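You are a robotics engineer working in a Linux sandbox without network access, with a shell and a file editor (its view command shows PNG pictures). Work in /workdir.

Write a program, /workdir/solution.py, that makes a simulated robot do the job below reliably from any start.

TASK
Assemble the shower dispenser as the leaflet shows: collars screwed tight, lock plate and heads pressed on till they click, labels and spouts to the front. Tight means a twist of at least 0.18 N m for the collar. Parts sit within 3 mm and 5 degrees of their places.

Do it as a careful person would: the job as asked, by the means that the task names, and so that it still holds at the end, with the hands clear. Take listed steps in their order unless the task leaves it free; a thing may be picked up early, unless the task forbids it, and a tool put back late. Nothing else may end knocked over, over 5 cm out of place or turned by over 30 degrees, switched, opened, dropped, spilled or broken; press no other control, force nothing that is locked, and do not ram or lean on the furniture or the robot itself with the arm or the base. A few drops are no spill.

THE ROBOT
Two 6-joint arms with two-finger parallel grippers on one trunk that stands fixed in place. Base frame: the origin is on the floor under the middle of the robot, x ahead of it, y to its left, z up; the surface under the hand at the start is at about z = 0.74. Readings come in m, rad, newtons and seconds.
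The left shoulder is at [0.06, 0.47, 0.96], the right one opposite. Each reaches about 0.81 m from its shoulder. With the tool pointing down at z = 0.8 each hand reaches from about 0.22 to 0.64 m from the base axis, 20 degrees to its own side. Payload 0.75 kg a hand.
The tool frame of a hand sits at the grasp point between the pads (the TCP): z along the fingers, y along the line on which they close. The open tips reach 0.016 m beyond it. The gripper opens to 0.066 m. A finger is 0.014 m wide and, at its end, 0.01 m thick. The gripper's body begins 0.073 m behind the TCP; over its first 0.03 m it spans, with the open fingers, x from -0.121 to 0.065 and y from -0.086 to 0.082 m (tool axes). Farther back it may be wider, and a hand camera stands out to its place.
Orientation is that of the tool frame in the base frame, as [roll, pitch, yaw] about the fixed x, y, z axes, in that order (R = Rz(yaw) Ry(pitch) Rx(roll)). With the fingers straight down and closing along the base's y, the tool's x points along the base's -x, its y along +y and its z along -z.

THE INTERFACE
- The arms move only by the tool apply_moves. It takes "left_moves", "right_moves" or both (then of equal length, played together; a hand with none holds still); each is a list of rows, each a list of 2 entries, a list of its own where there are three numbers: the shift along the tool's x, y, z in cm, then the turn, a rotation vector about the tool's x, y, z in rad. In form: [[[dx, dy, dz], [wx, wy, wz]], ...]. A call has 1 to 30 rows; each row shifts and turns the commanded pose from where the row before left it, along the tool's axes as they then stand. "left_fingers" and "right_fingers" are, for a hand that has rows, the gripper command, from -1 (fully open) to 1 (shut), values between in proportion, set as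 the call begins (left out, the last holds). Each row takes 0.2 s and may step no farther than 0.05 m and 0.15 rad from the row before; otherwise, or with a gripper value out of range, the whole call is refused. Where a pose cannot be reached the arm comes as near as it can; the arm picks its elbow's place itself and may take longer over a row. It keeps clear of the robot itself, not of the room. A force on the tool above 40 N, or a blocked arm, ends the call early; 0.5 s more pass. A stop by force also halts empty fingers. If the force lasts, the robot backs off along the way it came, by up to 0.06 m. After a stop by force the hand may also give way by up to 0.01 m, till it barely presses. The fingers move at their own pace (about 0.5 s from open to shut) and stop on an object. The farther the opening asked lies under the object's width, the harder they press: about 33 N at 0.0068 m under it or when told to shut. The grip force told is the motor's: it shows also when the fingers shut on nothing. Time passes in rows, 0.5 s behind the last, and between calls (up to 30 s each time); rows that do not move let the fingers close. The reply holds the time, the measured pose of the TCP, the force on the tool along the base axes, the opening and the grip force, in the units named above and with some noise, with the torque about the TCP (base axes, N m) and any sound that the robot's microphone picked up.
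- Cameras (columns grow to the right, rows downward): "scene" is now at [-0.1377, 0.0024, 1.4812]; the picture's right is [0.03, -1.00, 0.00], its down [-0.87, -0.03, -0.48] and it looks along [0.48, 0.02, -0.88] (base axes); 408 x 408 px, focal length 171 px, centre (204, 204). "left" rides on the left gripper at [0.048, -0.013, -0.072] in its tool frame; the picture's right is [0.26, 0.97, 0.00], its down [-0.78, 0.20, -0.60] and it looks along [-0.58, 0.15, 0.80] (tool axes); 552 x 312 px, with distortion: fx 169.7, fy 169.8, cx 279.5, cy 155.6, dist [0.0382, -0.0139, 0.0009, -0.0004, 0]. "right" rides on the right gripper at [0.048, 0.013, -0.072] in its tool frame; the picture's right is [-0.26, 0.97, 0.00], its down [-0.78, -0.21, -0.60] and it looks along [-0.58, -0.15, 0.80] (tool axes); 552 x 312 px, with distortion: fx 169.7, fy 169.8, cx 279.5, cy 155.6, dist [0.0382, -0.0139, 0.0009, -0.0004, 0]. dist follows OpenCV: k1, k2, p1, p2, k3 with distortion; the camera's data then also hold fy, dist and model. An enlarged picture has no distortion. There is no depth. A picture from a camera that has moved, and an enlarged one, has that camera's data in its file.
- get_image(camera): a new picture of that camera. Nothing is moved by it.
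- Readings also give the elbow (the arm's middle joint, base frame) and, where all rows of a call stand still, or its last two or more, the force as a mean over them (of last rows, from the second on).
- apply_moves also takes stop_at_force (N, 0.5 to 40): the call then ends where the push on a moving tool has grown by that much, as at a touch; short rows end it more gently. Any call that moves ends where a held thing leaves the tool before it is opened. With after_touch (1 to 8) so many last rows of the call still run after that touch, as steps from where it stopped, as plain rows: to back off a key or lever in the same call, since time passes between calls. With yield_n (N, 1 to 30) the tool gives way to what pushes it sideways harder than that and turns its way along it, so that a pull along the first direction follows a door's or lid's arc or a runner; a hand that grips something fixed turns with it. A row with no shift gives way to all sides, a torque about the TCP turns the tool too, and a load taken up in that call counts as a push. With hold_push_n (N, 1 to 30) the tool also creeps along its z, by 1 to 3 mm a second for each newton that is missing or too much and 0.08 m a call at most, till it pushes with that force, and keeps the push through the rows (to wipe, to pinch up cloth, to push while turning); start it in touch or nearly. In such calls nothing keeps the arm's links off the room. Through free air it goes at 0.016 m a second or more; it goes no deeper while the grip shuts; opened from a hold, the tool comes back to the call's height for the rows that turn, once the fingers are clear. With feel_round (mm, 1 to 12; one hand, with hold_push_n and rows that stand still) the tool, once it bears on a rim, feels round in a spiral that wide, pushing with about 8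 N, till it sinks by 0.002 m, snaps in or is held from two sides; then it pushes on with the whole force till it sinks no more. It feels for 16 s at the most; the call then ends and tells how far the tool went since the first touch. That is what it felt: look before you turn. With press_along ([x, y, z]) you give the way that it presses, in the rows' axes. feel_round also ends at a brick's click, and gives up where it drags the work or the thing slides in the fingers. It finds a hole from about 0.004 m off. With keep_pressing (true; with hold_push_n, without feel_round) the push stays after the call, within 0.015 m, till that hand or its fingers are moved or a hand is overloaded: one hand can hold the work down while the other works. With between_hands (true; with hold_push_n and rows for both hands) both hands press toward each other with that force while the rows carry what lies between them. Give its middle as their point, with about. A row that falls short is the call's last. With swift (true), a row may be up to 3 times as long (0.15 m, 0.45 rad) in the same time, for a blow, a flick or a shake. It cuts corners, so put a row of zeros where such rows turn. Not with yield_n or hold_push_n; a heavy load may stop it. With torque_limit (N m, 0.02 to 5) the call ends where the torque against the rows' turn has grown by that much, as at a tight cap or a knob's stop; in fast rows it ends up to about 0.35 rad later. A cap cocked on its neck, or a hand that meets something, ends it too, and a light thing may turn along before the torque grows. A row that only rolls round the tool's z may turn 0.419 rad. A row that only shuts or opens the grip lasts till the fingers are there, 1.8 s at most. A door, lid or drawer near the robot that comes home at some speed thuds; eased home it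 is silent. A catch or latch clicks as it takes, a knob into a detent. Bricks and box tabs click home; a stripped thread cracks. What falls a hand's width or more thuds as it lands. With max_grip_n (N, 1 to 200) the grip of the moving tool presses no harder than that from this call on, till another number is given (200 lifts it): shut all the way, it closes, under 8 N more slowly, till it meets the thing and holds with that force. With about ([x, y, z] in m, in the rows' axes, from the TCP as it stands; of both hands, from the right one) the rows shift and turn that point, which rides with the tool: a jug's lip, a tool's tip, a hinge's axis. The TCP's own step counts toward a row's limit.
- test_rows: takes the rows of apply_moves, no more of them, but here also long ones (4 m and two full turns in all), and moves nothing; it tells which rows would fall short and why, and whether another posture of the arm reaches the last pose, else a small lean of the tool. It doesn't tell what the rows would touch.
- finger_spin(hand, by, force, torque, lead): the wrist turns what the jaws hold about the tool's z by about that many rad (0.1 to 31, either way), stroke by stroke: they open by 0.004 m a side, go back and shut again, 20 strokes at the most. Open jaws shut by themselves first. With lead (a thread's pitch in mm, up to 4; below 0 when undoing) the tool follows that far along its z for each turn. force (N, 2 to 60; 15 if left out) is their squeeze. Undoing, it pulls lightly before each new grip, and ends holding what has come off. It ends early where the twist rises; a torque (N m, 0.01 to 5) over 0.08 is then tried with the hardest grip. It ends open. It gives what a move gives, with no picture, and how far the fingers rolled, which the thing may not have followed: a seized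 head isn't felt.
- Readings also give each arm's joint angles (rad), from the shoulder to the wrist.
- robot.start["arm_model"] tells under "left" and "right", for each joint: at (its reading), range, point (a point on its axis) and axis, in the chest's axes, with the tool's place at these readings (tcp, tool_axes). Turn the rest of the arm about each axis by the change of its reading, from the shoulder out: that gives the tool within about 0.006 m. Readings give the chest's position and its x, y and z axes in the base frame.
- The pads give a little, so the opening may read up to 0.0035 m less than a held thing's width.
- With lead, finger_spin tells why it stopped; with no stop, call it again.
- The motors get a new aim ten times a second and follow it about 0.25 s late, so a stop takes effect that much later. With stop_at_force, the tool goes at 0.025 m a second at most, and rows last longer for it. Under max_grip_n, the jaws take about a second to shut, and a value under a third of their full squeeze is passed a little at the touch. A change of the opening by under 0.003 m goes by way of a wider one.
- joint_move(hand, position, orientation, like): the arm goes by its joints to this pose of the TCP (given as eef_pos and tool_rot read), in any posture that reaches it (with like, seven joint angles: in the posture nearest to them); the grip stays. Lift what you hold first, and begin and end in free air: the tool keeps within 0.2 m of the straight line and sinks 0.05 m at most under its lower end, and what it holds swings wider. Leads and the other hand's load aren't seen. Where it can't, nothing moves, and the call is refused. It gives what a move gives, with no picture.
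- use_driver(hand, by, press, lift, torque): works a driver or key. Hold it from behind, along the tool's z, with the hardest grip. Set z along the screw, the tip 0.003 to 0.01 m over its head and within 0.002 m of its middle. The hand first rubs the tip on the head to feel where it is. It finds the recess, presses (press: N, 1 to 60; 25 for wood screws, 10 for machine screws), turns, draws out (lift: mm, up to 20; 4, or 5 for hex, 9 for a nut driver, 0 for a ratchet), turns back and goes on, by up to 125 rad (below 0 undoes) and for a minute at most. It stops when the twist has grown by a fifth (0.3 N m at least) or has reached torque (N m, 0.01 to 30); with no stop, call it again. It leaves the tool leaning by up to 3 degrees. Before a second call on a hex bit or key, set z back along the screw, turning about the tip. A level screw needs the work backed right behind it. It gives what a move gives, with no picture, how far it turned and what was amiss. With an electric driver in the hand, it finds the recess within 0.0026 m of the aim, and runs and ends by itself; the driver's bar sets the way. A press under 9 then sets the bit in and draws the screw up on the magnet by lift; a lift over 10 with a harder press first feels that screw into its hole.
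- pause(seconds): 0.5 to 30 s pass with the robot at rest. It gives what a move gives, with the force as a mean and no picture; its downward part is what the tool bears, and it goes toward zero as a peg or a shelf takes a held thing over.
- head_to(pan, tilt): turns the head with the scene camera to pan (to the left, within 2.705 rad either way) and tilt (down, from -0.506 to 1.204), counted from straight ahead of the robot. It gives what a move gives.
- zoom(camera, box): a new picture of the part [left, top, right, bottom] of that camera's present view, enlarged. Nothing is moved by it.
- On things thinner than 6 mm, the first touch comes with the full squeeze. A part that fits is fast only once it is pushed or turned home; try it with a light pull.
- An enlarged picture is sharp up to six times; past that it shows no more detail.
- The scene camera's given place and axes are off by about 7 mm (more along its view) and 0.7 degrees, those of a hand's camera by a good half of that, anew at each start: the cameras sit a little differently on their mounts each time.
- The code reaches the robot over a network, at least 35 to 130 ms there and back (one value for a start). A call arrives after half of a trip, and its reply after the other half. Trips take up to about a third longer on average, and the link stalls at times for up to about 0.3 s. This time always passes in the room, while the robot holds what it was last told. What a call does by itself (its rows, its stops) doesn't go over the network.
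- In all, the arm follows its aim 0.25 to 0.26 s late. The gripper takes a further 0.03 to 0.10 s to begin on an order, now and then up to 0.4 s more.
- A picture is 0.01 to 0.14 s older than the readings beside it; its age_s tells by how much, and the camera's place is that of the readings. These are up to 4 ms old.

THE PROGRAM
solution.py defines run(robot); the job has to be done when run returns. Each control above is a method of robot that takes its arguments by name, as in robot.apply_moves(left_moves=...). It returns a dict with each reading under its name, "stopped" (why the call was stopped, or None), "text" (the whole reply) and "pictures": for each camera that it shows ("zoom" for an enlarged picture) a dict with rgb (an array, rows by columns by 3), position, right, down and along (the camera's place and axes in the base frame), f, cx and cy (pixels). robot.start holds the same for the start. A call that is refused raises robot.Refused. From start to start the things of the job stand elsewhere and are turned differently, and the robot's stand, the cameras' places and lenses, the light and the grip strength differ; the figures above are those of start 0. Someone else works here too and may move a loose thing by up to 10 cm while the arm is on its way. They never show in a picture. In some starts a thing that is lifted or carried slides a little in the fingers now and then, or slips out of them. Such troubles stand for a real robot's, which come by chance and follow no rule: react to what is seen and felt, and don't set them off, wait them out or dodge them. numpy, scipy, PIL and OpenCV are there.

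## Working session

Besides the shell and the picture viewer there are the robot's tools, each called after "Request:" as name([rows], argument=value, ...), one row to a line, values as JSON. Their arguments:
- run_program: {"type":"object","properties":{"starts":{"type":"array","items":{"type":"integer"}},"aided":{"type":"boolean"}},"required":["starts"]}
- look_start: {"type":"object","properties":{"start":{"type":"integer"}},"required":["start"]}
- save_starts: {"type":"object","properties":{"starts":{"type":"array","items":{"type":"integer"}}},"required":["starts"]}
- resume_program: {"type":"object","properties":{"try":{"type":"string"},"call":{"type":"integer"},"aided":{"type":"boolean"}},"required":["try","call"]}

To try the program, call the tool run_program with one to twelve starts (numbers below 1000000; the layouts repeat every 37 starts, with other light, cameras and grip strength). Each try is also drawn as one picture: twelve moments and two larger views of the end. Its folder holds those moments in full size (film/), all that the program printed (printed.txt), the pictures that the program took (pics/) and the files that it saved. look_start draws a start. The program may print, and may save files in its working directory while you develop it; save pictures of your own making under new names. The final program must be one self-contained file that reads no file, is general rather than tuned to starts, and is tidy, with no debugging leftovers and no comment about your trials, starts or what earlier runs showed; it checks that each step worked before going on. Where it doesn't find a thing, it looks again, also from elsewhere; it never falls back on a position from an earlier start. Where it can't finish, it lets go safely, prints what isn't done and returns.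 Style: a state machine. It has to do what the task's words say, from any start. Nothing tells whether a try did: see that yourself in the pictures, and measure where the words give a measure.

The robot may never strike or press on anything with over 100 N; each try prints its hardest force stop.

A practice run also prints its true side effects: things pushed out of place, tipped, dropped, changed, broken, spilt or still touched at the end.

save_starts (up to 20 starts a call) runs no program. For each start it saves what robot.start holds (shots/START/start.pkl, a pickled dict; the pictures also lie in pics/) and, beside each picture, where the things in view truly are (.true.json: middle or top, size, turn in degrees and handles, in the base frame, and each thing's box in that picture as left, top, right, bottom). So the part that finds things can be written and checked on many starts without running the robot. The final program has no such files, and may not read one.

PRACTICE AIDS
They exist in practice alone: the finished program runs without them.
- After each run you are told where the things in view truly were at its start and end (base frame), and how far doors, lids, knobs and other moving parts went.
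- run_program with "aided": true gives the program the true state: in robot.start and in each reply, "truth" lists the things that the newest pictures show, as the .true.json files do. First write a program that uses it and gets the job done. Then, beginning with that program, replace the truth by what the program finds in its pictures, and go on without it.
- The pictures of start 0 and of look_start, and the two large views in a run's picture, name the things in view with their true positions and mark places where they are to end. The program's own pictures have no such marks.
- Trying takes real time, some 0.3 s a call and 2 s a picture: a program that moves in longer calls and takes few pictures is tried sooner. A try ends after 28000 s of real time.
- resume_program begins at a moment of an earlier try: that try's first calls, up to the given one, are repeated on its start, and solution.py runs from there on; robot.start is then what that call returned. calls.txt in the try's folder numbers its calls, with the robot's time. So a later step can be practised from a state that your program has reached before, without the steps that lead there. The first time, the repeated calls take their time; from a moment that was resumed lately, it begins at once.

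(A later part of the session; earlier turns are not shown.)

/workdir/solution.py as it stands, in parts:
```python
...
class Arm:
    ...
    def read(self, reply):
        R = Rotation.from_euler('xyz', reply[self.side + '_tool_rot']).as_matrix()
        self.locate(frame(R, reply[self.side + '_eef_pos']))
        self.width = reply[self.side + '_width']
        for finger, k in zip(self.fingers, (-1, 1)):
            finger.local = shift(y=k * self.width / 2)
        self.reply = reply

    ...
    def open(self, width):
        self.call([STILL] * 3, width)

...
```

```bash
cd /workdir && cat src/h_plan.py
```

```text
# ---------------------------------------------------------------- where there is room for a hand, and ways to get there


def hand_points():
    """Points on the gripper's skin (mm), each with the way it moves as the fingers open."""
    rows = []
    for z, side in product((16, 9, 1, -9, -21, -34, -53, -73), (-1, 1)):
        half, thick = (np.interp(z, (-75, -34, 16), sizes) for sizes in ((30, 16.7, 6.5), (50, 25, 8.5)))
        rows += [(x, side * y, z, side) for x, y in ((-half, 1), (half, 1), (-half, thick), (0, thick), (half, thick))]
    bulk = [*product((-38, -13, 13, 38), np.linspace(-86, 86, 9), (-73,)),
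            *product((-38, 38), np.linspace(-86, 86, 5), (-100, -125)), *product((0,), (-86, 86), (-100, -125)),
            *product((45, 65), (-30, 0, 30), (-65, -90)), *product((-62, -83, -104, -125), (-22, 22), (-92,)),
            *product((-125,), (-22, 0, 22), range(-106, -177, -14)), *(around(45, (-150, -185, -220, -245), 8) / MM)]
    table = np.array(rows + [(*point, 0) for point in bulk])
    return table[:, :3] * MM, table[:, 3]


HAND_POINTS, HAND_SIDES = hand_points()
HAND_BLOCKS = np.array([((-38, -86, -125), (38, 86, -73)), ((-125, -22, -176), (-38, 22, -92)),
                        ((38, -30, -90), (65, 30, -65)), ((-36, -36, -245), (36, 36, -125))], np.float32) * MM
NEVER = 1e3


def tightness(gaps, least, ample):
    """Nothing where the smallest gap is ample (mm), 1 where it is the least allowed, and beyond that NEVER."""
    lack = (ample - gaps.min(-1) / MM) / (ample - least)
    return np.where(lack > 1, NEVER, np.maximum(lack, 0) ** 2)


class Room:
    """The solids that stand in the way, and their peaks: the outer corners that stand well off the ground."""

    def __init__(self, bodies):
        peaks = np.vstack([np.zeros(3)] + [carry(body.pose, body.shape.hull) for body in bodies])
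        self.solids, self.peaks = [], peaks[peaks[:, 2] > 20 * MM].T.astype(np.float32)
        for body in bodies:
            pose, pad = body.pose, 0 if getattr(body, 'sure', True) else 5 * MM
            for solid in body.shape.solids:
                corners, normals = carry(pose, solid.corners), solid.planes[:, :3] @ pose[:3, :3].T
                if corners[:, 2].max() > 1 * MM:
                    planes = np.c_[normals, solid.planes[:, 3] - normals @ pose[:3, 3] - pad].astype(np.float32)
                    self.solids.append((corners.min(0), corners.max(0), planes))

    def gaps(self, P, most=35 * MM, lenience=1):
        """How far each point is from the solids and from the ground, where the gap counts so many times."""
        flat = np.ascontiguousarray(P.reshape(-1, 3).T, np.float32)
        gaps = np.minimum((flat[2] - ground(flat.T)) * lenience, most)
        for low, high, planes in self.solids:
            near = np.flatnonzero((flat[1] > low[1] - most) & (flat[1] < high[1] + most) & (flat[2] < high[2] + most))
            near = near[np.abs(flat[0, near] - (low[0] + high[0]) / 2) < (high[0] - low[0]) / 2 + most]
            gaps[near] = np.minimum(gaps[near], (planes[:, :3] @ flat[:, near] + planes[:, 3:]).max(0))
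        return gaps.reshape(P.shape[:-1])

    def peak_gaps(self, tools):
        """How close a peak comes to the blocks of the hand, as it may reach in between the points on their skin."""
        back = inv(tools).astype(np.float32)
        P = back[:, :3, :3] @ self.peaks + back[:, :3, 3:]
        gaps = [np.maximum(low - P, P - high).max(1).min(1, initial=1) for low, high in HAND_BLOCKS[..., None]]
        return np.min(gaps, 0)

    def hand_gaps(self, arm, tools, q, widths, lenience=1):
        """The gaps at the fingers, and at the rest of the hand and the forearm."""
        finger = HAND_SIDES != 0
        local = HAND_POINTS[finger] + np.multiply.outer(np.multiply.outer(widths, HAND_SIDES[finger] / 2), Y)
        elbow, wrist = np.moveaxis(carry(arm.mount, forward(q)[1][:, 2:4]), 1, 0)
        forearm = elbow[:, None] + np.linspace(0, 1, 7)[:, None] * (wrist - elbow)[:, None]
        bulk = self.gaps(carry(tools, HAND_POINTS[~finger]))
        return (self.gaps(carry(tools, local), lenience=lenience),
                np.c_[bulk, self.peak_gaps(tools), self.gaps(forearm, 80 * MM) - 45 * MM])

    def strain(self, arm, tools, widths):
        """What speaks against each of many poses of the tool: its reach, its tilt and how close things are."""
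        shape, tools = tools.shape[:-2], tools.reshape(-1, 4, 4)
        widths = np.broadcast_to(widths, shape).ravel()
        costs, tilt = np.full(len(tools), NEVER), np.pi - lean(tools)
        hopeful = np.flatnonzero((tilt < 100 * DEG) & (backward(inv(arm.mount) @ tools)[1] > -0.2))
        for chunk in np.array_split(hopeful, len(hopeful) // 3000 + 1):
            q, play = arm.posture(tools[chunk], 1)
            chunk, q, play = chunk[play > 0.1], q[play > 0.1], play[play > 0.1]
            fingers, bulk = self.hand_gaps(arm, tools[chunk], q, widths[chunk], 3)
            costs[chunk] = (np.maximum((0.5 - play) / 0.35, 0) ** 2 + (tilt[chunk] / (55 * DEG)) ** 2
                            + 1.5 * tightness(fingers, 1.5, 9) + 1.5 * tightness(bulk, 6, 28))
        return costs.reshape(shape)

    def admits(self, arm, tool, width):
        """Whether the arm can have its tool at a pose at all."""
        q, play = arm.posture(tool[None])
        return play[0] > 0 and min(gaps.min() for gaps in self.hand_gaps(arm, tool[None], q, vec(width))) > -1.5 * MM

    def route(self, arm, goal, load=None):
        """Postures that lead to a goal posture over all that is in the way, or None. The tool rises at one end and
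        sinks at the other; where that leaves little room, it does so aslant."""
        def raised(q, height, pull, aslant):
            pose = arm.pose(q)
            inward = unit((arm.mount[:3, 3] - pose[:3, 3]) * (1, 1, 0))
            q, play = arm.posture(frame(p=max(height - pose[2, 3], 0) * Z + pull * inward + aslant) @ pose, 1)
            return q if play > 0.02 else None

        def gaps_along(path):
            tools = arm.pose(path)
            parts = list(self.hand_gaps(arm, tools, path, np.full(len(path), arm.width)))
            if load is not None:
                parts.append(self.gaps(carry(tools @ load.local, load.kind.skin)))
            return np.min([part.min(1) for part in parts], 0)

        best, least = None, NEVER
        ends = gaps_along(np.array([arm.q, goal]))
        heights = (0, 0.12, 0.16, 0.2, 0.24, 0.29, 0.35, 0.42)
        for slant, height, pull in product([0] + [0.05] * 10, heights, (0, 0.04, 0.1)):
            if slant and least < 6:
                break
            vias = [raised(q, height, pull, RANDOM.normal(0, slant, 3) * RANDOM.choice((0.1, 1, 1)))
                    for q in (arm.q, goal)]
            if any(via is None for via in vias):
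                continue
            knots, path = [arm.q, *vias, goal], []
            for a, b in zip(knots, knots[1:]):
                n = int(np.abs(b - a) @ vec(0.6, 0.6, 0.45, 0.2, 0.25, 0.12) / 0.015) + 1
                path.append(a + (b - a) * np.arange(1, n + 1)[:, None] / n)
            path = np.vstack(path)
            gaps, place = gaps_along(path), arm.pose(path)[:, :3, 3]
            aside = [length(place[:, :2] - place[k, :2]) + 0.1 * np.abs(place[:, 2] - place[k, 2]) for k in (0, -1)]
            aside[0] += 0.1 * np.abs(path - arm.q)[:, 3:].max(1)
            aside[1] += 0.1 * np.abs(path - goal)[:, 3:].max(1)
            wanted = np.minimum(np.minimum(ends[0] + 0.5 * aside[0], ends[1] + 0.5 * aside[1]), 30 * MM)
            cost = 0.02 * len(path) + 2 * pull + 400 * max(0, (wanted - gaps).max())
            if gaps.min() > min(*ends, 8 * MM) - 2 * MM and cost < least:
                best, least = path, cost
        return best


# ---------------------------------------------------------------- grasps, and moves from grasp to release


class Grasps:
    """The ways to hold a kind of part, and how far behind them the hand starts (mm). A part that looks the same
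    after a turn has twins of each."""

    def __init__(self, twins, back):
        self.twins, self.back = spin(Z, np.arange(twins) * 2 * np.pi / twins), back * MM
        self.taken, self.held = np.zeros((2, 0, 4, 4))
        self.widths, self.openings, self.costs, self.risks, self.usual = np.zeros((5, 0))

    def add(self, width, yaws, point, tilts, depth, cost, skews=((0, 0),), rights=False, risk=0, roll=0):
        """Pinches of a width (mm) for each turn about the part's z, at a point in the turned axes, rolled about x
        there, for each tilt about the closing line; the point lies at a depth beyond the TCP. A skew turns the closing
        line about x and z, and the part either stays so or rights itself between the pads. The risk counts where it is
        put in its seat so."""
        for yaw, tilt, (about_x, about_z) in product(yaws, tilts, skews):
            pinch = spin(Z, yaw * DEG) @ shift(*vec(*point) * MM) @ spin(X, roll * DEG)
            tool, skew = frame(DOWN) @ spin(Y, tilt * DEG) @ shift(z=-depth * MM), vec(about_x, 0, about_z) * DEG
            taken = pinch @ frame(turn(skew)) @ tool
            self.taken = np.vstack([self.taken, [taken]])
            self.held = np.vstack([self.held, [pinch @ tool if rights else taken]])
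            self.widths, self.costs = np.r_[self.widths, width * MM], np.r_[self.costs, cost + 5 * length(skew)]
            self.risks, self.usual = np.r_[self.risks, risk], np.r_[self.usual, cost < 1.45]
        self.openings = np.minimum(self.widths + 17 * MM, OPEN)


def list_grasps():
    quarters = (0, 90, 180, 270)
    grasps = BOTTLE.grasps = Grasps(1, 60)
    grasps.add(50, quarters, (0, 0, 70), fan(90, 10), 0, 0)
    grasps.add(50, quarters, (0, 0, 48), fan(110, 10), 3, 0.5)
    grasps.add(23.8, range(0, 360, 45), (0, 0, 102), fan(60, 20), 7, 1.4)
    for side, level in product((-1, 1), (16, 36, 58, 78)):
        grasps.add(50, quarters, (14 * side, 0, level), side * np.arange(84, 133, 6), 8, 1.5,
                   skews=product(fan(12, 12), repeat=2), rights=True)
    grasps = PUMP.grasps = Grasps(24, 45)
    grasps.add(12, (0,), (0, 0, 13), fan(90, 10), 8, 0)
    grasps = COLLAR.grasps = Grasps(24, 45)
    grasps.add(32, (0,), (0, 0, 11), (0,), 8, 0)
    grasps.add(32, (0,), (0, 0, 11), fan(90, 10), 8, 0.4)
    grasps = PLATE.grasps = Grasps(2, 45)
    for place in (-108, -96, -64, -32, 0, 32, 64, 96, 108):
        cost = abs(place) / 80
        grasps.add(46, (90,), (place, 0, 2.5), fan(50, 10), 10, cost)
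        grasps.add(46, (90,), (place, 0, 2.5), (0,), 14.4, cost + 1)
        grasps.add(46, (90,), (place, 0, 2.5), fan(45, 5), 9, cost + 1.5, product((-9, 9), (0,)))
    grasps = HEAD.grasps = Grasps(1, 45)
    for yaw, risk in ((180, 0), (0, 3)):
        grasps.add(24.5, (yaw,), (0, 0, 15), fan(70, 10), 7, 0, risk=risk)
        for aside in (14, 28):
            grasps.add(24.5, (yaw - aside, yaw + aside), (0, 0, 15), fan(40, 10), 7, aside / 50, risk=risk)
    for side, depth in product((-1, 1), (9, 12)):
        grasps.add(52, (90 * side,), (0, 14 * side, 16), fan(110, 10), depth, depth / 9,
                   skews=product((0,), fan(11, 11)), risk=6)
    makeshift = dict(tilts=fan(60, 15), skews=list(product(fan(15, 15), (0,))), rights=True, risk=NEVER)
    for yaw, way in ((0, -1), (180, 1)):
        grasps.add(24.5, yaw + fan(38, 19), (0, 0, 15), depth=12, cost=1.7, **makeshift)
        for place, depth in product((22, 27, 32), (11, 14)):
            grasps.add(8.1, (yaw,), (way * place, 0, 16), depth=depth, cost=1.5 + place / 30, **makeshift)
        for roll in (-90, 90):
            grasps.add(21, (yaw,), (0, 0, 10.5), depth=11, cost=1.5, roll=roll, **makeshift)
            grasps.add(6.5, (yaw,), (way * 28, 0, 16.2), depth=13, cost=2.5, roll=roll, **makeshift)


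list_grasps()


def ways_out(room, arm, tools, openings, back):
    """For poses of the tool, the best of three shifts that take the open fingers off a part, along the fingers or
    more upward, and its cost."""
    y, z = tools[:, :3, 1], tools[:, :3, 2]
    costs, shifts = np.full(len(tools), NEVER), -back * z
    for share in (0, 0.5, 1):
        k = np.flatnonzero(costs > 3)
        way = back * unit(share * unit(Z - y[k] * y[k, 2:]) - (1 - share) * z[k])
        strains = [room.strain(arm, frame(p=part * way) @ tools[k], openings[k]) for part in (0.3, 0.6, 1)]
        cost = share + np.max(strains, 0)
        turned = backward(inv(arm.mount) @ frame(p=way) @ tools[k])[0] - backward(inv(arm.mount) @ tools[k])[0]
        better = (cost < costs[k]) & (np.abs(turned).max(-1, initial=0) < 1.0)
        costs[k[better]], shifts[k[better]] = cost[better], way[better]
    return costs, shifts


def holding(room, arm, kind, poses, rises, ways):
    """For each pose of a part and each of some ways (grasp, width, opening) to hold it: the cost of coming to it or
    leaving it, open-handed and, laden, through some heights above it; and the twin that makes it least."""
    tools = poses[:, None, None] @ kind.grasps.twins[:, None] @ ways[0]
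    widths, openings = (np.broadcast_to(way, tools.shape[:-2]) for way in ways[1:])
    costs = room.strain(arm, tools, openings)
    for rise in rises:
        live = costs < NEVER
        costs[live] = np.maximum(costs[live], room.strain(arm, shift(z=rise) @ tools[live], widths[live]))
    live = costs < NEVER
    costs[live] = np.maximum(costs[live], ways_out(room, arm, tools[live], openings[live], kind.grasps.back)[0])
    return costs.min(1), costs.argmin(1)


class Spot:
    """A place to set a part down on the way."""

    on, rest = None, 3 * MM

    def __init__(self, pose, rise=25 * MM):
        self.pose, self.stations = pose, np.array([(rise, 0)])


class Move:
    """One part taken by one arm with one grasp to its seat, or to a spot where it is taken afresh."""

    def __init__(self, cost, arm, thing, seat, grasp, taken, placed):
        grasps = thing.kind.grasps
        self.cost, self.arm, self.thing, self.seat = cost, arm, thing, seat
        self.grasp = grasps.twins[taken] @ grasps.taken[grasp]
        self.turn = grasps.twins[placed] @ inv(grasps.twins[taken])
        self.righting = inv(grasps.held[grasp]) @ grasps.taken[grasp]
        self.width, self.opening = grasps.widths[grasp], grasps.openings[grasp]
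        self.alike = length(offset(grasps.taken, grasps.taken[grasp]) * vec(20, 20, 20, 1, 1, 1)) < 0.4
        self.failures, self.outward, self.origin = 0, Z, None

    def blame(self):
        """Makes this arm, and grasps like this one, less likely to be chosen for the part again."""
        self.failures += 1
        self.thing.mishaps[self.arm] = self.thing.mishaps.get(self.arm, 0) + 0.3 + 0.7 * self.alike

    def taking(self, short=0.0):
        """The tool's pose at the grip, or short of it by so much."""
        return frame(p=short * self.outward) @ self.thing.pose @ self.grasp

    def has_room(self, world):
        return Room(world.bodies(but=self.thing)).strain(self.arm, self.taking(), self.opening) < NEVER

    def can_land(self, world):
        """Whether the part, as it now lies in the fingers, can be put in its place."""
        room, heights = Room(world.bodies(but=self.thing)), (self.seat.rest, self.seat.stations[0, 0])
        return all(room.admits(self.arm, self.placing(height), self.width) for height in heights)

    def find_way_out(self, world, tool):
        room, back = Room(world.bodies(but=self.thing)), self.thing.kind.grasps.back
        self.outward = ways_out(room, self.arm, tool[None], vec(self.opening), back)[1][0] / back

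    def placing(self, height):
        return shift(z=height) @ self.seat.pose @ self.turn @ inv(self.thing.local)

    def height(self):
        return self.thing.pose[2, 3] - self.seat.pose[2, 3]


def rise_from(room, thing):
    """How far a part has to be lifted straight up to come free."""
    rises = np.arange(20, 111, 10) * MM
    free = room.gaps(carry(shift(z=rises) @ thing.pose, thing.kind.skin)).min(1) > 2 * MM
    return rises[free.argmax()] + 10 * MM


def resting_places(world, room, kind, stands, count):
    """Poses of a part on some of its stands, at roomy spots of the board: by turns near to both arms and to one."""
    spots = np.array([(x, y, 0) for x in range(-60, 171, 10) for y in range(-340, 341, 10)]) * MM
    space = room.gaps(spots[:, None] + np.outer((5, 30, 60, 90), Z) * MM, 60 * MM + kind.radius / 2, 100).min(1)
    reaches = np.sort([length((spots - arm.mount[:3, 3])[:, :2]) for arm in world.arms], 0)
    space[(space < 30 * MM) | (spots[:, 0] < BOARD[0] * MM + min(kind.radius, 50 * MM) - 5 * MM)] = -1
    chosen = []
    for k in range(count):
        chosen.append(spots[(space - 0.4 * np.maximum(reaches[k % 2] - 0.48, 0)).argmax()])
        space[length(spots - chosen[-1]) < 50 * MM] = -1
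    poses = frame(p=np.array(chosen))[:, None, None] @ spin(Z, np.arange(0, 360, 20) * DEG)[:, None] @ stands
    poses = kind.grounded((poses @ shift(*-kind.middle)).reshape(-1, 4, 4))
    return poses[room.gaps(carry(poses, kind.skin) + 2 * MM * Z, lenience=100).min(1) > 12 * MM]


def spot_for(world, move):
    """The handiest spot for a part as it is held: where it stands firm, else where it came from, else anyhow, and as
    low as the fingers let it come."""
    room, kind, held = Room(world.bodies(but=move.thing)), move.thing.kind, move.thing.local
    anyhow = frame(DOWN) @ spin(Y, fan(40, 20) * DEG) @ frame(held[:3, :3])
    firm, loose = (resting_places(world, room, kind, stands, 12) for stands in (kind.stands, anyhow))
    makeshifts = [[Spot(shift(z=lift * MM) @ pose) for pose in loose] for lift in (0, 6, 12, 24)]
    for spots in [[Spot(pose) for pose in firm], [move.origin]] + makeshifts:
        tools = np.reshape([spot.pose for spot in spots], (-1, 4, 4)) @ inv(held)
        costs = sum(room.strain(move.arm, shift(z=height) @ tools, move.opening)
                    for height in (Spot.rest, 25 * MM, 50 * MM))
        if costs.min(initial=NEVER) < NEVER:
            return spots[(costs + move.failures * RANDOM.random(len(costs))).argmin()]
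    raise Trouble('there is no place to set the %s down' % move.thing.name)


class Options:
    """The moves that are open for one part: what it costs each arm to take it with each of the promising grasps."""

    def __init__(self, world, thing):
        self.world, self.thing, self.kind, self.room = world, thing, thing.kind, Room(world.bodies(but=thing))
        grasps, rise = self.kind.grasps, rise_from(self.room, thing)
        taking, twins = self.costs(thing.pose[None], [rise], (grasps.taken, grasps.widths, grasps.openings))
        gripping = np.array([[grasps.costs + thing.mishaps.get(arm, 0)] for arm in world.arms])
        self.which = np.union1d(np.flatnonzero(grasps.usual), np.argsort((taking + gripping).min((0, 1)))[:40])
        self.twins, self.gripping = twins[..., self.which], gripping[..., self.which]
        self.taking = taking[..., self.which] + self.gripping
        self.ways = grasps.held[self.which], grasps.widths[self.which], grasps.openings[self.which]

    def costs(self, poses, rises, ways):
        """Costs and twins by arm, pose and grasp."""
        return map(np.array, zip(*[holding(self.room, arm, self.kind, poses, rises, ways) for arm in self.world.arms]))

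    def landing(self, seat):
        rises = 3 * MM, seat.stations[0, 0] - seat.rest
        costs, turns = self.costs((shift(z=seat.rest) @ seat.pose)[None], rises, self.ways)
        loose = Room([t for t in self.world.things if t.found and t.parent is None and t is not self.thing])
        blocked = loose.gaps(carry(shift(z=vec(5, 15, 25) * MM) @ seat.pose, self.kind.skin)).min() < -3 * MM
        return costs + self.kind.grasps.risks[self.which] + NEVER * blocked, turns

    def cheapest(self, costs, turns, seat_at):
        a, s, g = np.unravel_index(costs.argmin(), costs.shape)
        return Move(costs[a, s, g], self.world.arms[a], self.thing, seat_at(s),
                    self.which[g], self.twins[a, 0, g], turns[a, s, g])

    def direct(self, seat):
        placing, turns = self.landing(seat)
        return self.cheapest(self.taking + placing + NEVER * (not self.thing.labelled()), turns, lambda _: seat)

    def staged(self, seat):
        """The first of the cheapest two or three moves that take the part to a seat by way of free spots, rather
        ones where it has not been before."""
        stages = resting_places(self.world, self.room, self.kind, self.kind.stands, 6)
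        if not len(stages) or self.taking.min() >= NEVER:
            return self.direct(seat)
        staying, turns = self.costs(shift(z=Spot.rest) @ stages, [30 * MM], self.ways)
        onward, stale = self.landing(seat)[0], 0
        for visit in self.thing.visits + [self.thing.pose]:
            same = length(offset(stages, visit) * vec(25, 25, 25, 2, 2, 2)) < 1
            stale = stale + 2 * same[:, None] + 0.3 * bool(self.thing.visits)
        for _ in range(2):
            left = (staying + onward + self.gripping).min((0, 2))[:, None] + 2.5 + stale
            onward = np.minimum(onward, (staying + left).min(1, keepdims=True))
        return self.cheapest(self.taking + staying + left, turns, lambda s: Spot(stages[s]))


def best_move(world, things, seats):
    """Shares the parts out to the seats so that all the moves are easy, and gives the easiest of them, or None."""
    options = {thing: Options(world, thing) for thing in things}
    moves = {(thing, seat): options[thing].direct(seat) for thing in things for seat in seats if seat.takes(thing)}
    shares = [list(zip(things, order)) for order in permutations(seats, len(things))]
    share = min((share for share in shares if all(pair in moves for pair in share)),
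                key=lambda share: sum(min(moves[pair].cost, 7) for pair in share))
    choices = [moves[pair] for pair in share]
    for thing, seat in share:
        if min(move.cost for move in choices) > 5.5:
            choices.append(options[thing].staged(seat))
    move = min(choices, key=lambda move: move.cost)
    return move if move.cost < NEVER else None


def hidden(arm, tool, points, blockers=(), riders=()):
    """The share of some points that the camera would not see with the tool at a pose."""
    eye = (tool @ arm.camera.local)[:3, 3]
    near = [Body(body.shape, tool @ body.local, blur=4 * MM) for body in [*arm.fingers, *riders]]
    return np.mean(ranges([*blockers, *near], eye, unit(points - eye)) < length(points - eye))


def viewpoint(world, points, sides=(), cone=50 * DEG, shun=()):
    """An arm and a pose of its tool from which its camera sees the points well: if given, from within a cone round
    one of some sides, and not from near some places."""
    room, middle, options = Room(world.bodies()), points.mean(0), []
    blockers = [body for body in world.bodies() if body.shape.outside(carry(inv(body.pose), middle)) > 3 * MM]
    for arm in world.arms:
        n = 30000
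        yaws, tilts = RANDOM.uniform(-np.pi, np.pi, n), RANDOM.normal(0, (0.15, 0.35, 0), (n, 3))
        turns = spin(Z, yaws) @ frame(turn(tilts) @ DOWN)
        tools = frame(p=middle) @ turns @ shift(RANDOM.uniform(0.02, 0.16, n), 0, -RANDOM.uniform(0.04, 0.22, n))
        eyes = (tools @ arm.camera.local)[:, :3, 3]
        aslant = np.arccos((unit(eyes - middle) @ np.transpose(sides)).max(1)) if len(sides) else np.zeros(n)
        costs = 10 * np.maximum(aslant - cone, 0)
        some = np.argsort(costs, kind='stable')[:2500]
        tools, eyes, costs = tools[some], eyes[some], costs[some]
        costs += room.strain(arm, tools, OPEN) + 4 * length(eyes - middle)
        costs += 0.2 * np.abs(arm.posture(tools, 1)[0] - arm.q).sum(1)
        costs += 0.8 * any(not other.parked for other in world.arms if other is not arm)
        for eye in shun:
            costs += 3 * np.exp(-(length(eyes - eye) / 0.08) ** 2)
        for k in np.argsort(costs)[:40]:
            if costs[k] < NEVER:
                gaps = room.hand_gaps(arm, tools[k][None], arm.posture(tools[k][None])[0], vec(OPEN))[0]
                cost = costs[k] + 6 * hidden(arm, tools[k], points, blockers) + tightness(gaps[0], 12, 30)
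                options.append((cost, arm, tools[k]))
    cost, arm, tool = min(options, key=lambda option: option[0], default=(NEVER, None, None))
    return (arm, tool) if cost < NEVER else (None, None)
```

```bash
cd /workdir && cat > mkfinal.sh <<'EOF'
#!/bin/bash
cd /workdir
python - <<'PY'
import glob, ast
text = '\n\n\n'.join(open(f).read().strip('\n') for f in sorted(glob.glob('src/[a-y]_*.py'))) + '\n'
ast.parse(text)
open('solution.py', 'w').write(text)
PY
EOF
chmod +x mkfinal.sh && ./mkfinal.sh && wc solution.py && awk 'length>120' solution.py | wc -l && grep -n "open(\|print(\|pickle\|truth\|import \|dbg\|TODO" solution.py; python -m pyflakes solution.py 2>&1 | head; python -c "import solution; print('imports ok')"; cat src/a_geom.py | head -60
```

```text
  2663  17013 131569 solution.py
0
6:from functools import cached_property
7:from itertools import permutations, product
9:import cv2
10:import numpy as np
11:from scipy.linalg import block_diag
12:from scipy.spatial import ConvexHull
13:from scipy.spatial.transform import Rotation
744:    def open(self, width):
2252:    move.arm.open(move.opening)
2277:            arm.open(arm.width + 14 * MM)
2424:        arm.open(COLLAR_OPENING)
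2432:        arm.open(COLLAR_OPENING)
2463:                print('Trouble: %s.' % trouble)
2643:        print('The dispenser is assembled.')
2658:            print('Trouble: %s.' % trouble)
2659:        print('Not done: %s.' % ', '.join(seat.name for seat in world.seats if not seat.done))
python3.13: No module named pyflakes
imports ok
"""Assembles the shower dispenser: three bottles, their pumps and collars, the lock plate and three heads.

All parts are found by fitting their edges to the cameras' pictures, and each hand is placed by what its own camera
shows of the board and the bracket. The state machine is the class Job at the end; all before it is what it uses.
"""
from functools import cached_property
from itertools import permutations, product

import cv2
import numpy as np
from scipy.linalg import block_diag
from scipy.spatial import ConvexHull
from scipy.spatial.transform import Rotation

# ---------------------------------------------------------------- rigid motions (4 x 4 matrices; m, rad)

MM = 0.001
DEG = np.pi / 180
X, Y, Z = np.eye(3)
RANDOM = np.random.default_rng(0)


def vec(*values):
    return np.array(values, float)


def dot(a, b):
    return np.einsum('...i,...i', a, b)


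def length(v):
    return np.sqrt(dot(v, v))


def unit(v):
    return v / np.maximum(length(v), 1e-12)[..., None]


def turn(rotvecs):
    rotvecs = np.array(rotvecs, float)
    return Rotation.from_rotvec(rotvecs.reshape(-1, 3)).as_matrix().reshape(rotvecs.shape + (3,))


def rotvec(R):
    return Rotation.from_matrix(R.reshape(-1, 3, 3)).as_rotvec().reshape(R.shape[:-1])


def frame(R=np.eye(3), p=(0, 0, 0)):
    T = np.zeros(np.broadcast_shapes(np.shape(R)[:-2], np.shape(p)[:-1]) + (4, 4))
    T[..., :3, :3], T[..., :3, 3], T[..., 3, 3] = R, p, 1
    return T


def shift(x=0.0, y=0.0, z=0.0):
    return frame(p=np.stack(np.broadcast_arrays(x, y, z), -1))


def spin(axis, angle):
    return frame(turn(np.multiply.outer(angle, axis)))
```

```bash
cd /workdir && cat src/b_view.py | head -150; grep -n "#" solution.py | cut -c1-160
```

```text
# ---------------------------------------------------------------- pictures, and the fitting of bodies to them

HALO = 1.5 * MM


def sample(image, uv):
    flat = np.asarray(uv, np.float32).reshape(-1, 2)
    padded = np.zeros((len(flat) // 1024 + 1, 1024, 2), np.float32)
    padded.reshape(-1, 2)[:len(flat)] = flat
    out = cv2.remap(image, padded, None, cv2.INTER_LINEAR, borderMode=cv2.BORDER_REPLICATE)
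    return out.reshape(-1, *image.shape[2:])[:len(flat)].reshape(*np.shape(uv)[:-1], *image.shape[2:])


def grain(image, faint):
    """The direction of the edges at each pixel as a doubled angle, about of unit length where they are clear."""
    gx, gy = (np.atleast_3d(cv2.Sobel(image, cv2.CV_32F, i, 1 - i, scale=1 / 8)) for i in (1, 0))
    xx, xy, yy = (gx * gx).sum(2), (gx * gy).sum(2), (gy * gy).sum(2)
    return np.dstack([xx - yy, 2 * xy]) / (xx + yy + faint ** 2)[..., None]


def doubled(direction):
    """The doubled angle of the normal to a direction in the picture."""
    x, y = direction[..., 0], direction[..., 1]
    return np.stack([y * y - x * x, -2 * x * y], -1) / (x * x + y * y + 1e-12)[..., None]


def ranges(bodies, eye, rays):
    """How far each ray from an eye goes till it meets one of the bodies."""
    far = np.full(len(rays), 9.0)
    for body in bodies:
        pose = body.pose
        far = np.minimum(far, body.shape.ranges((eye - pose[:3, 3]) @ pose[:3, :3], rays @ pose[:3, :3], body.blur))
    return far


class View:
    """One picture with its lens; the camera is a body whose axes are right, down and along."""

    def __init__(self, picture, camera):
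        self.camera = camera
        self.rgb = np.ascontiguousarray(picture['rgb'], np.uint8)
        self.size = vec(*self.rgb.shape[1::-1])
        self.f = vec(picture['f'], picture.get('fy', picture['f']))
        self.c = vec(picture['cx'], picture['cy']) - 0.5
        self.dist = vec(*picture.get('dist', np.zeros(5)))
        axes = np.array([picture['right'], picture['down'], picture['along']], float).T
        self.told = frame(turn(rotvec(axes)), picture['position'])
        self.smooth = cv2.GaussianBlur(self.rgb.astype(np.float32), (0, 0), 0.7)
        self.maps = {}

    def pixels(self, Q):
        """Where points, given in the camera's axes, show."""
        depth = np.maximum(Q[..., 2], 1e-3)
        x, y = Q[..., 0] / depth, Q[..., 1] / depth
        if self.dist.any():
            k1, k2, p1, p2, k3 = self.dist.tolist()
            r2 = np.minimum(x * x + y * y, 4.0)
            k = 1 + r2 * (k1 + r2 * (k2 + r2 * k3))
            x, y = x * k + 2 * p1 * x * y + p2 * (r2 + 2 * x * x), y * k + p1 * (r2 + 2 * y * y) + 2 * p2 * x * y
        (fx, fy), (cx, cy) = self.f.tolist(), self.c.tolist()
        return np.stack([x * fx + cx, y * fy + cy], -1)

    def project(self, P):
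        return self.pixels(carry(inv(self.camera.pose), P))

    def rays(self, uv):
        K = np.array([[self.f[0], 0, self.c[0]], [0, self.f[1], self.c[1]], [0, 0, 1]])
        q = cv2.undistortPoints(np.asarray(uv, float).reshape(-1, 1, 2), K, self.dist).reshape(-1, 2)
        return unit(np.c_[q, np.ones(len(q))]) @ self.camera.pose[:3, :3].T

    def holds(self, uv, border=3):
        half = (self.size - 1) / 2
        return (np.abs(uv[..., 0] - half[0]) < half[0] - border) & (np.abs(uv[..., 1] - half[1]) < half[1] - border)

    def sees(self, P, bodies):
        """Which points of the world lie in the picture and behind none of the bodies."""
        Q = carry(inv(self.camera.pose), P)
        seen = self.holds(self.pixels(Q)) & (length(Q[:, :2]) < 1.9 * Q[:, 2])
        eye = self.camera.pose[:3, 3]
        seen[seen] = length(P[seen] - eye) < ranges(bodies, eye, unit(P[seen] - eye))
        return seen

    def edges(self, blur):
        if 'edges' not in self.maps:
            self.maps['edges'] = grain(np.log(self.smooth + 25), 0.05)
        if blur not in self.maps:
            self.maps[blur] = cv2.GaussianBlur(self.maps['edges'], (0, 0), blur) * max(1.0, blur / 1.5)
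        return self.maps[blur]

    def find_edges(self, uv, normal, lighter, reach):
        """Looks along each normal for the likeliest edge: how far off it is (px) and how clear (0 to 1). One that
        gets lighter to the wrong side is rather a gleam's."""
        n = int(np.ceil(reach.max())) + 2
        steps = np.arange(-n, n + 1.0)
        line = uv[:, None] + steps[:, None] * normal[:, None]
        along = 1.5 * np.c_[normal[:, 1], -normal[:, 0]][:, None]
        profile = sum(sample(self.smooth, line + k * along) for k in (-1, 0, 1)) / 3
        rise = (profile[:, 2:] - profile[:, :-2]) / 2
        slope = length(rise)
        left, mid, right = slope[:, :-2], slope[:, 1:-1], slope[:, 2:]
        place = steps[2:-2] + np.clip((left - right) / (2 * np.minimum(left - 2 * mid + right, -1e-9)), -0.5, 0.5)
        contrast = length(rise[:, 1:-1] / (profile[:, 2:-2] + 25))
        clear = contrast ** 2 / (contrast ** 2 + 0.04 ** 2)
        clear *= np.where(lighter[:, None] * rise[:, 1:-1].sum(2) < 0, 0.6, 1)
        merit = ((mid >= left) & (mid > right)) * clear * contrast ** 0.3 * np.exp(-(place / reach[:, None]) ** 2)
        best = np.arange(len(uv)), merit.argmax(1)
        return place[best], clear[best] * (merit[best] > 0)


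class Trace:
    """The edge samples of some bodies that one view shows, a few pixels apart and clear of a held part's contour."""

    def __init__(self, view, bodies, blockers, apart=4):
        self.view, self.bodies = view, bodies
        eye = view.camera.pose[:3, 3]
        self.index = [slice(None)] * len(bodies)
        P, T, facing, lighter, owner, edge = self.points()
        number = np.concatenate([np.arange(len(body.shape.table)) for body in bodies])
        keep = np.flatnonzero(facing & (np.abs(dot(unit(P - eye), T)) < 0.985) & view.sees(P, []))
        cell = (view.project(P[keep]) // apart) @ vec(1, 1000)
        keep = keep[np.unique(edge[keep] * 1e6 + cell, return_index=True)[1]]
        keep = np.sort(keep[view.sees(P[keep], blockers)])
        for load in (body for body in blockers if body.held):
            own = np.array([body is load for body in bodies])[owner[keep]]
            keep = keep[own | view.sees(P[keep], [Body(load.shape, load.pose, blur=HALO)])]
        self.index = [number[keep[owner[keep] == k]] for k in range(len(bodies))]
        self.owner, self.edge = owner[keep], np.unique(edge[keep], return_inverse=True)[1]
        self.lighter, self.count = lighter[keep], len(keep)

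    def points(self):
        parts = []
        for k, (body, index) in enumerate(zip(self.bodies, self.index)):
            pose = body.pose
            P, T, *sides = body.shape.outline(carry(inv(pose), self.view.camera.pose[:3, 3]), index)
            edge = body.shape.table[index, -1] + 1000 * k
            parts.append((carry(pose, P), T @ pose[:3, :3].T, *sides, np.full(len(P), k), edge))
        return [np.concatenate(column) for column in zip(*parts)]

    def project(self):
        """Sets the samples' places, their normals in the picture, and how they move along those."""
        self.P, T = self.points()[:2]
        self.uv = self.view.project(self.P)
        slopes = np.stack([self.view.project(self.P + 1e-5 * axis) - self.uv for axis in (X, Y, Z)], -1) / 1e-5
        along = unit(np.einsum('nij,nj->ni', slopes, T))
        self.normal = np.c_[-along[:, 1], along[:, 0]]
        self.pull = np.einsum('ni,nij->nj', self.normal, slopes)

    def sense(self, mover):
        """For each sample: 1 if it moves with a body, -1 if the camera does, 0 if both or neither do."""
        return vec(*[body.rides(mover) for body in self.bodies])[self.owner] - self.view.camera.rides(mover)
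15:# ---------------------------------------------------------------- rigid motions (4 x 4 matrices; m, rad)
106:# ---------------------------------------------------------------- shapes: sampled edges and convex solids
256:# ---------------------------------------------------------------- pictures, and the fitting of bodies to them
521:# ---------------------------------------------------------------- the arms' kinematics
569:# ---------------------------------------------------------------- one arm: where it truly is, and how to move it
795:# ---------------------------------------------------------------- what things look like (mm)
796:# The board's frame has its origin on the board under the bracket's middle; the dispenser's front faces -x.
918:# ---------------------------------------------------------------- the loose parts, and how to find one in pictures
1286:# ---------------------------------------------------------------- what is known of the table, kept up by looking
1410:    # ------------------------------------------------------------ through the scene camera
1503:    # ------------------------------------------------------------ through either camera
1550:    # ------------------------------------------------------------ through a hand's camera
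1615:# ---------------------------------------------------------------- where there is room for a hand, and ways to get there
1746:# ---------------------------------------------------------------- grasps, and moves from grasp to release
2034:# ---------------------------------------------------------------- what the hands do
2283:# ---------------------------------------------------------------- pressing parts home, turning spouts to the front
2338:# ---------------------------------------------------------------- screwing a collar tight
2438:# ---------------------------------------------------------------- the state machine
```

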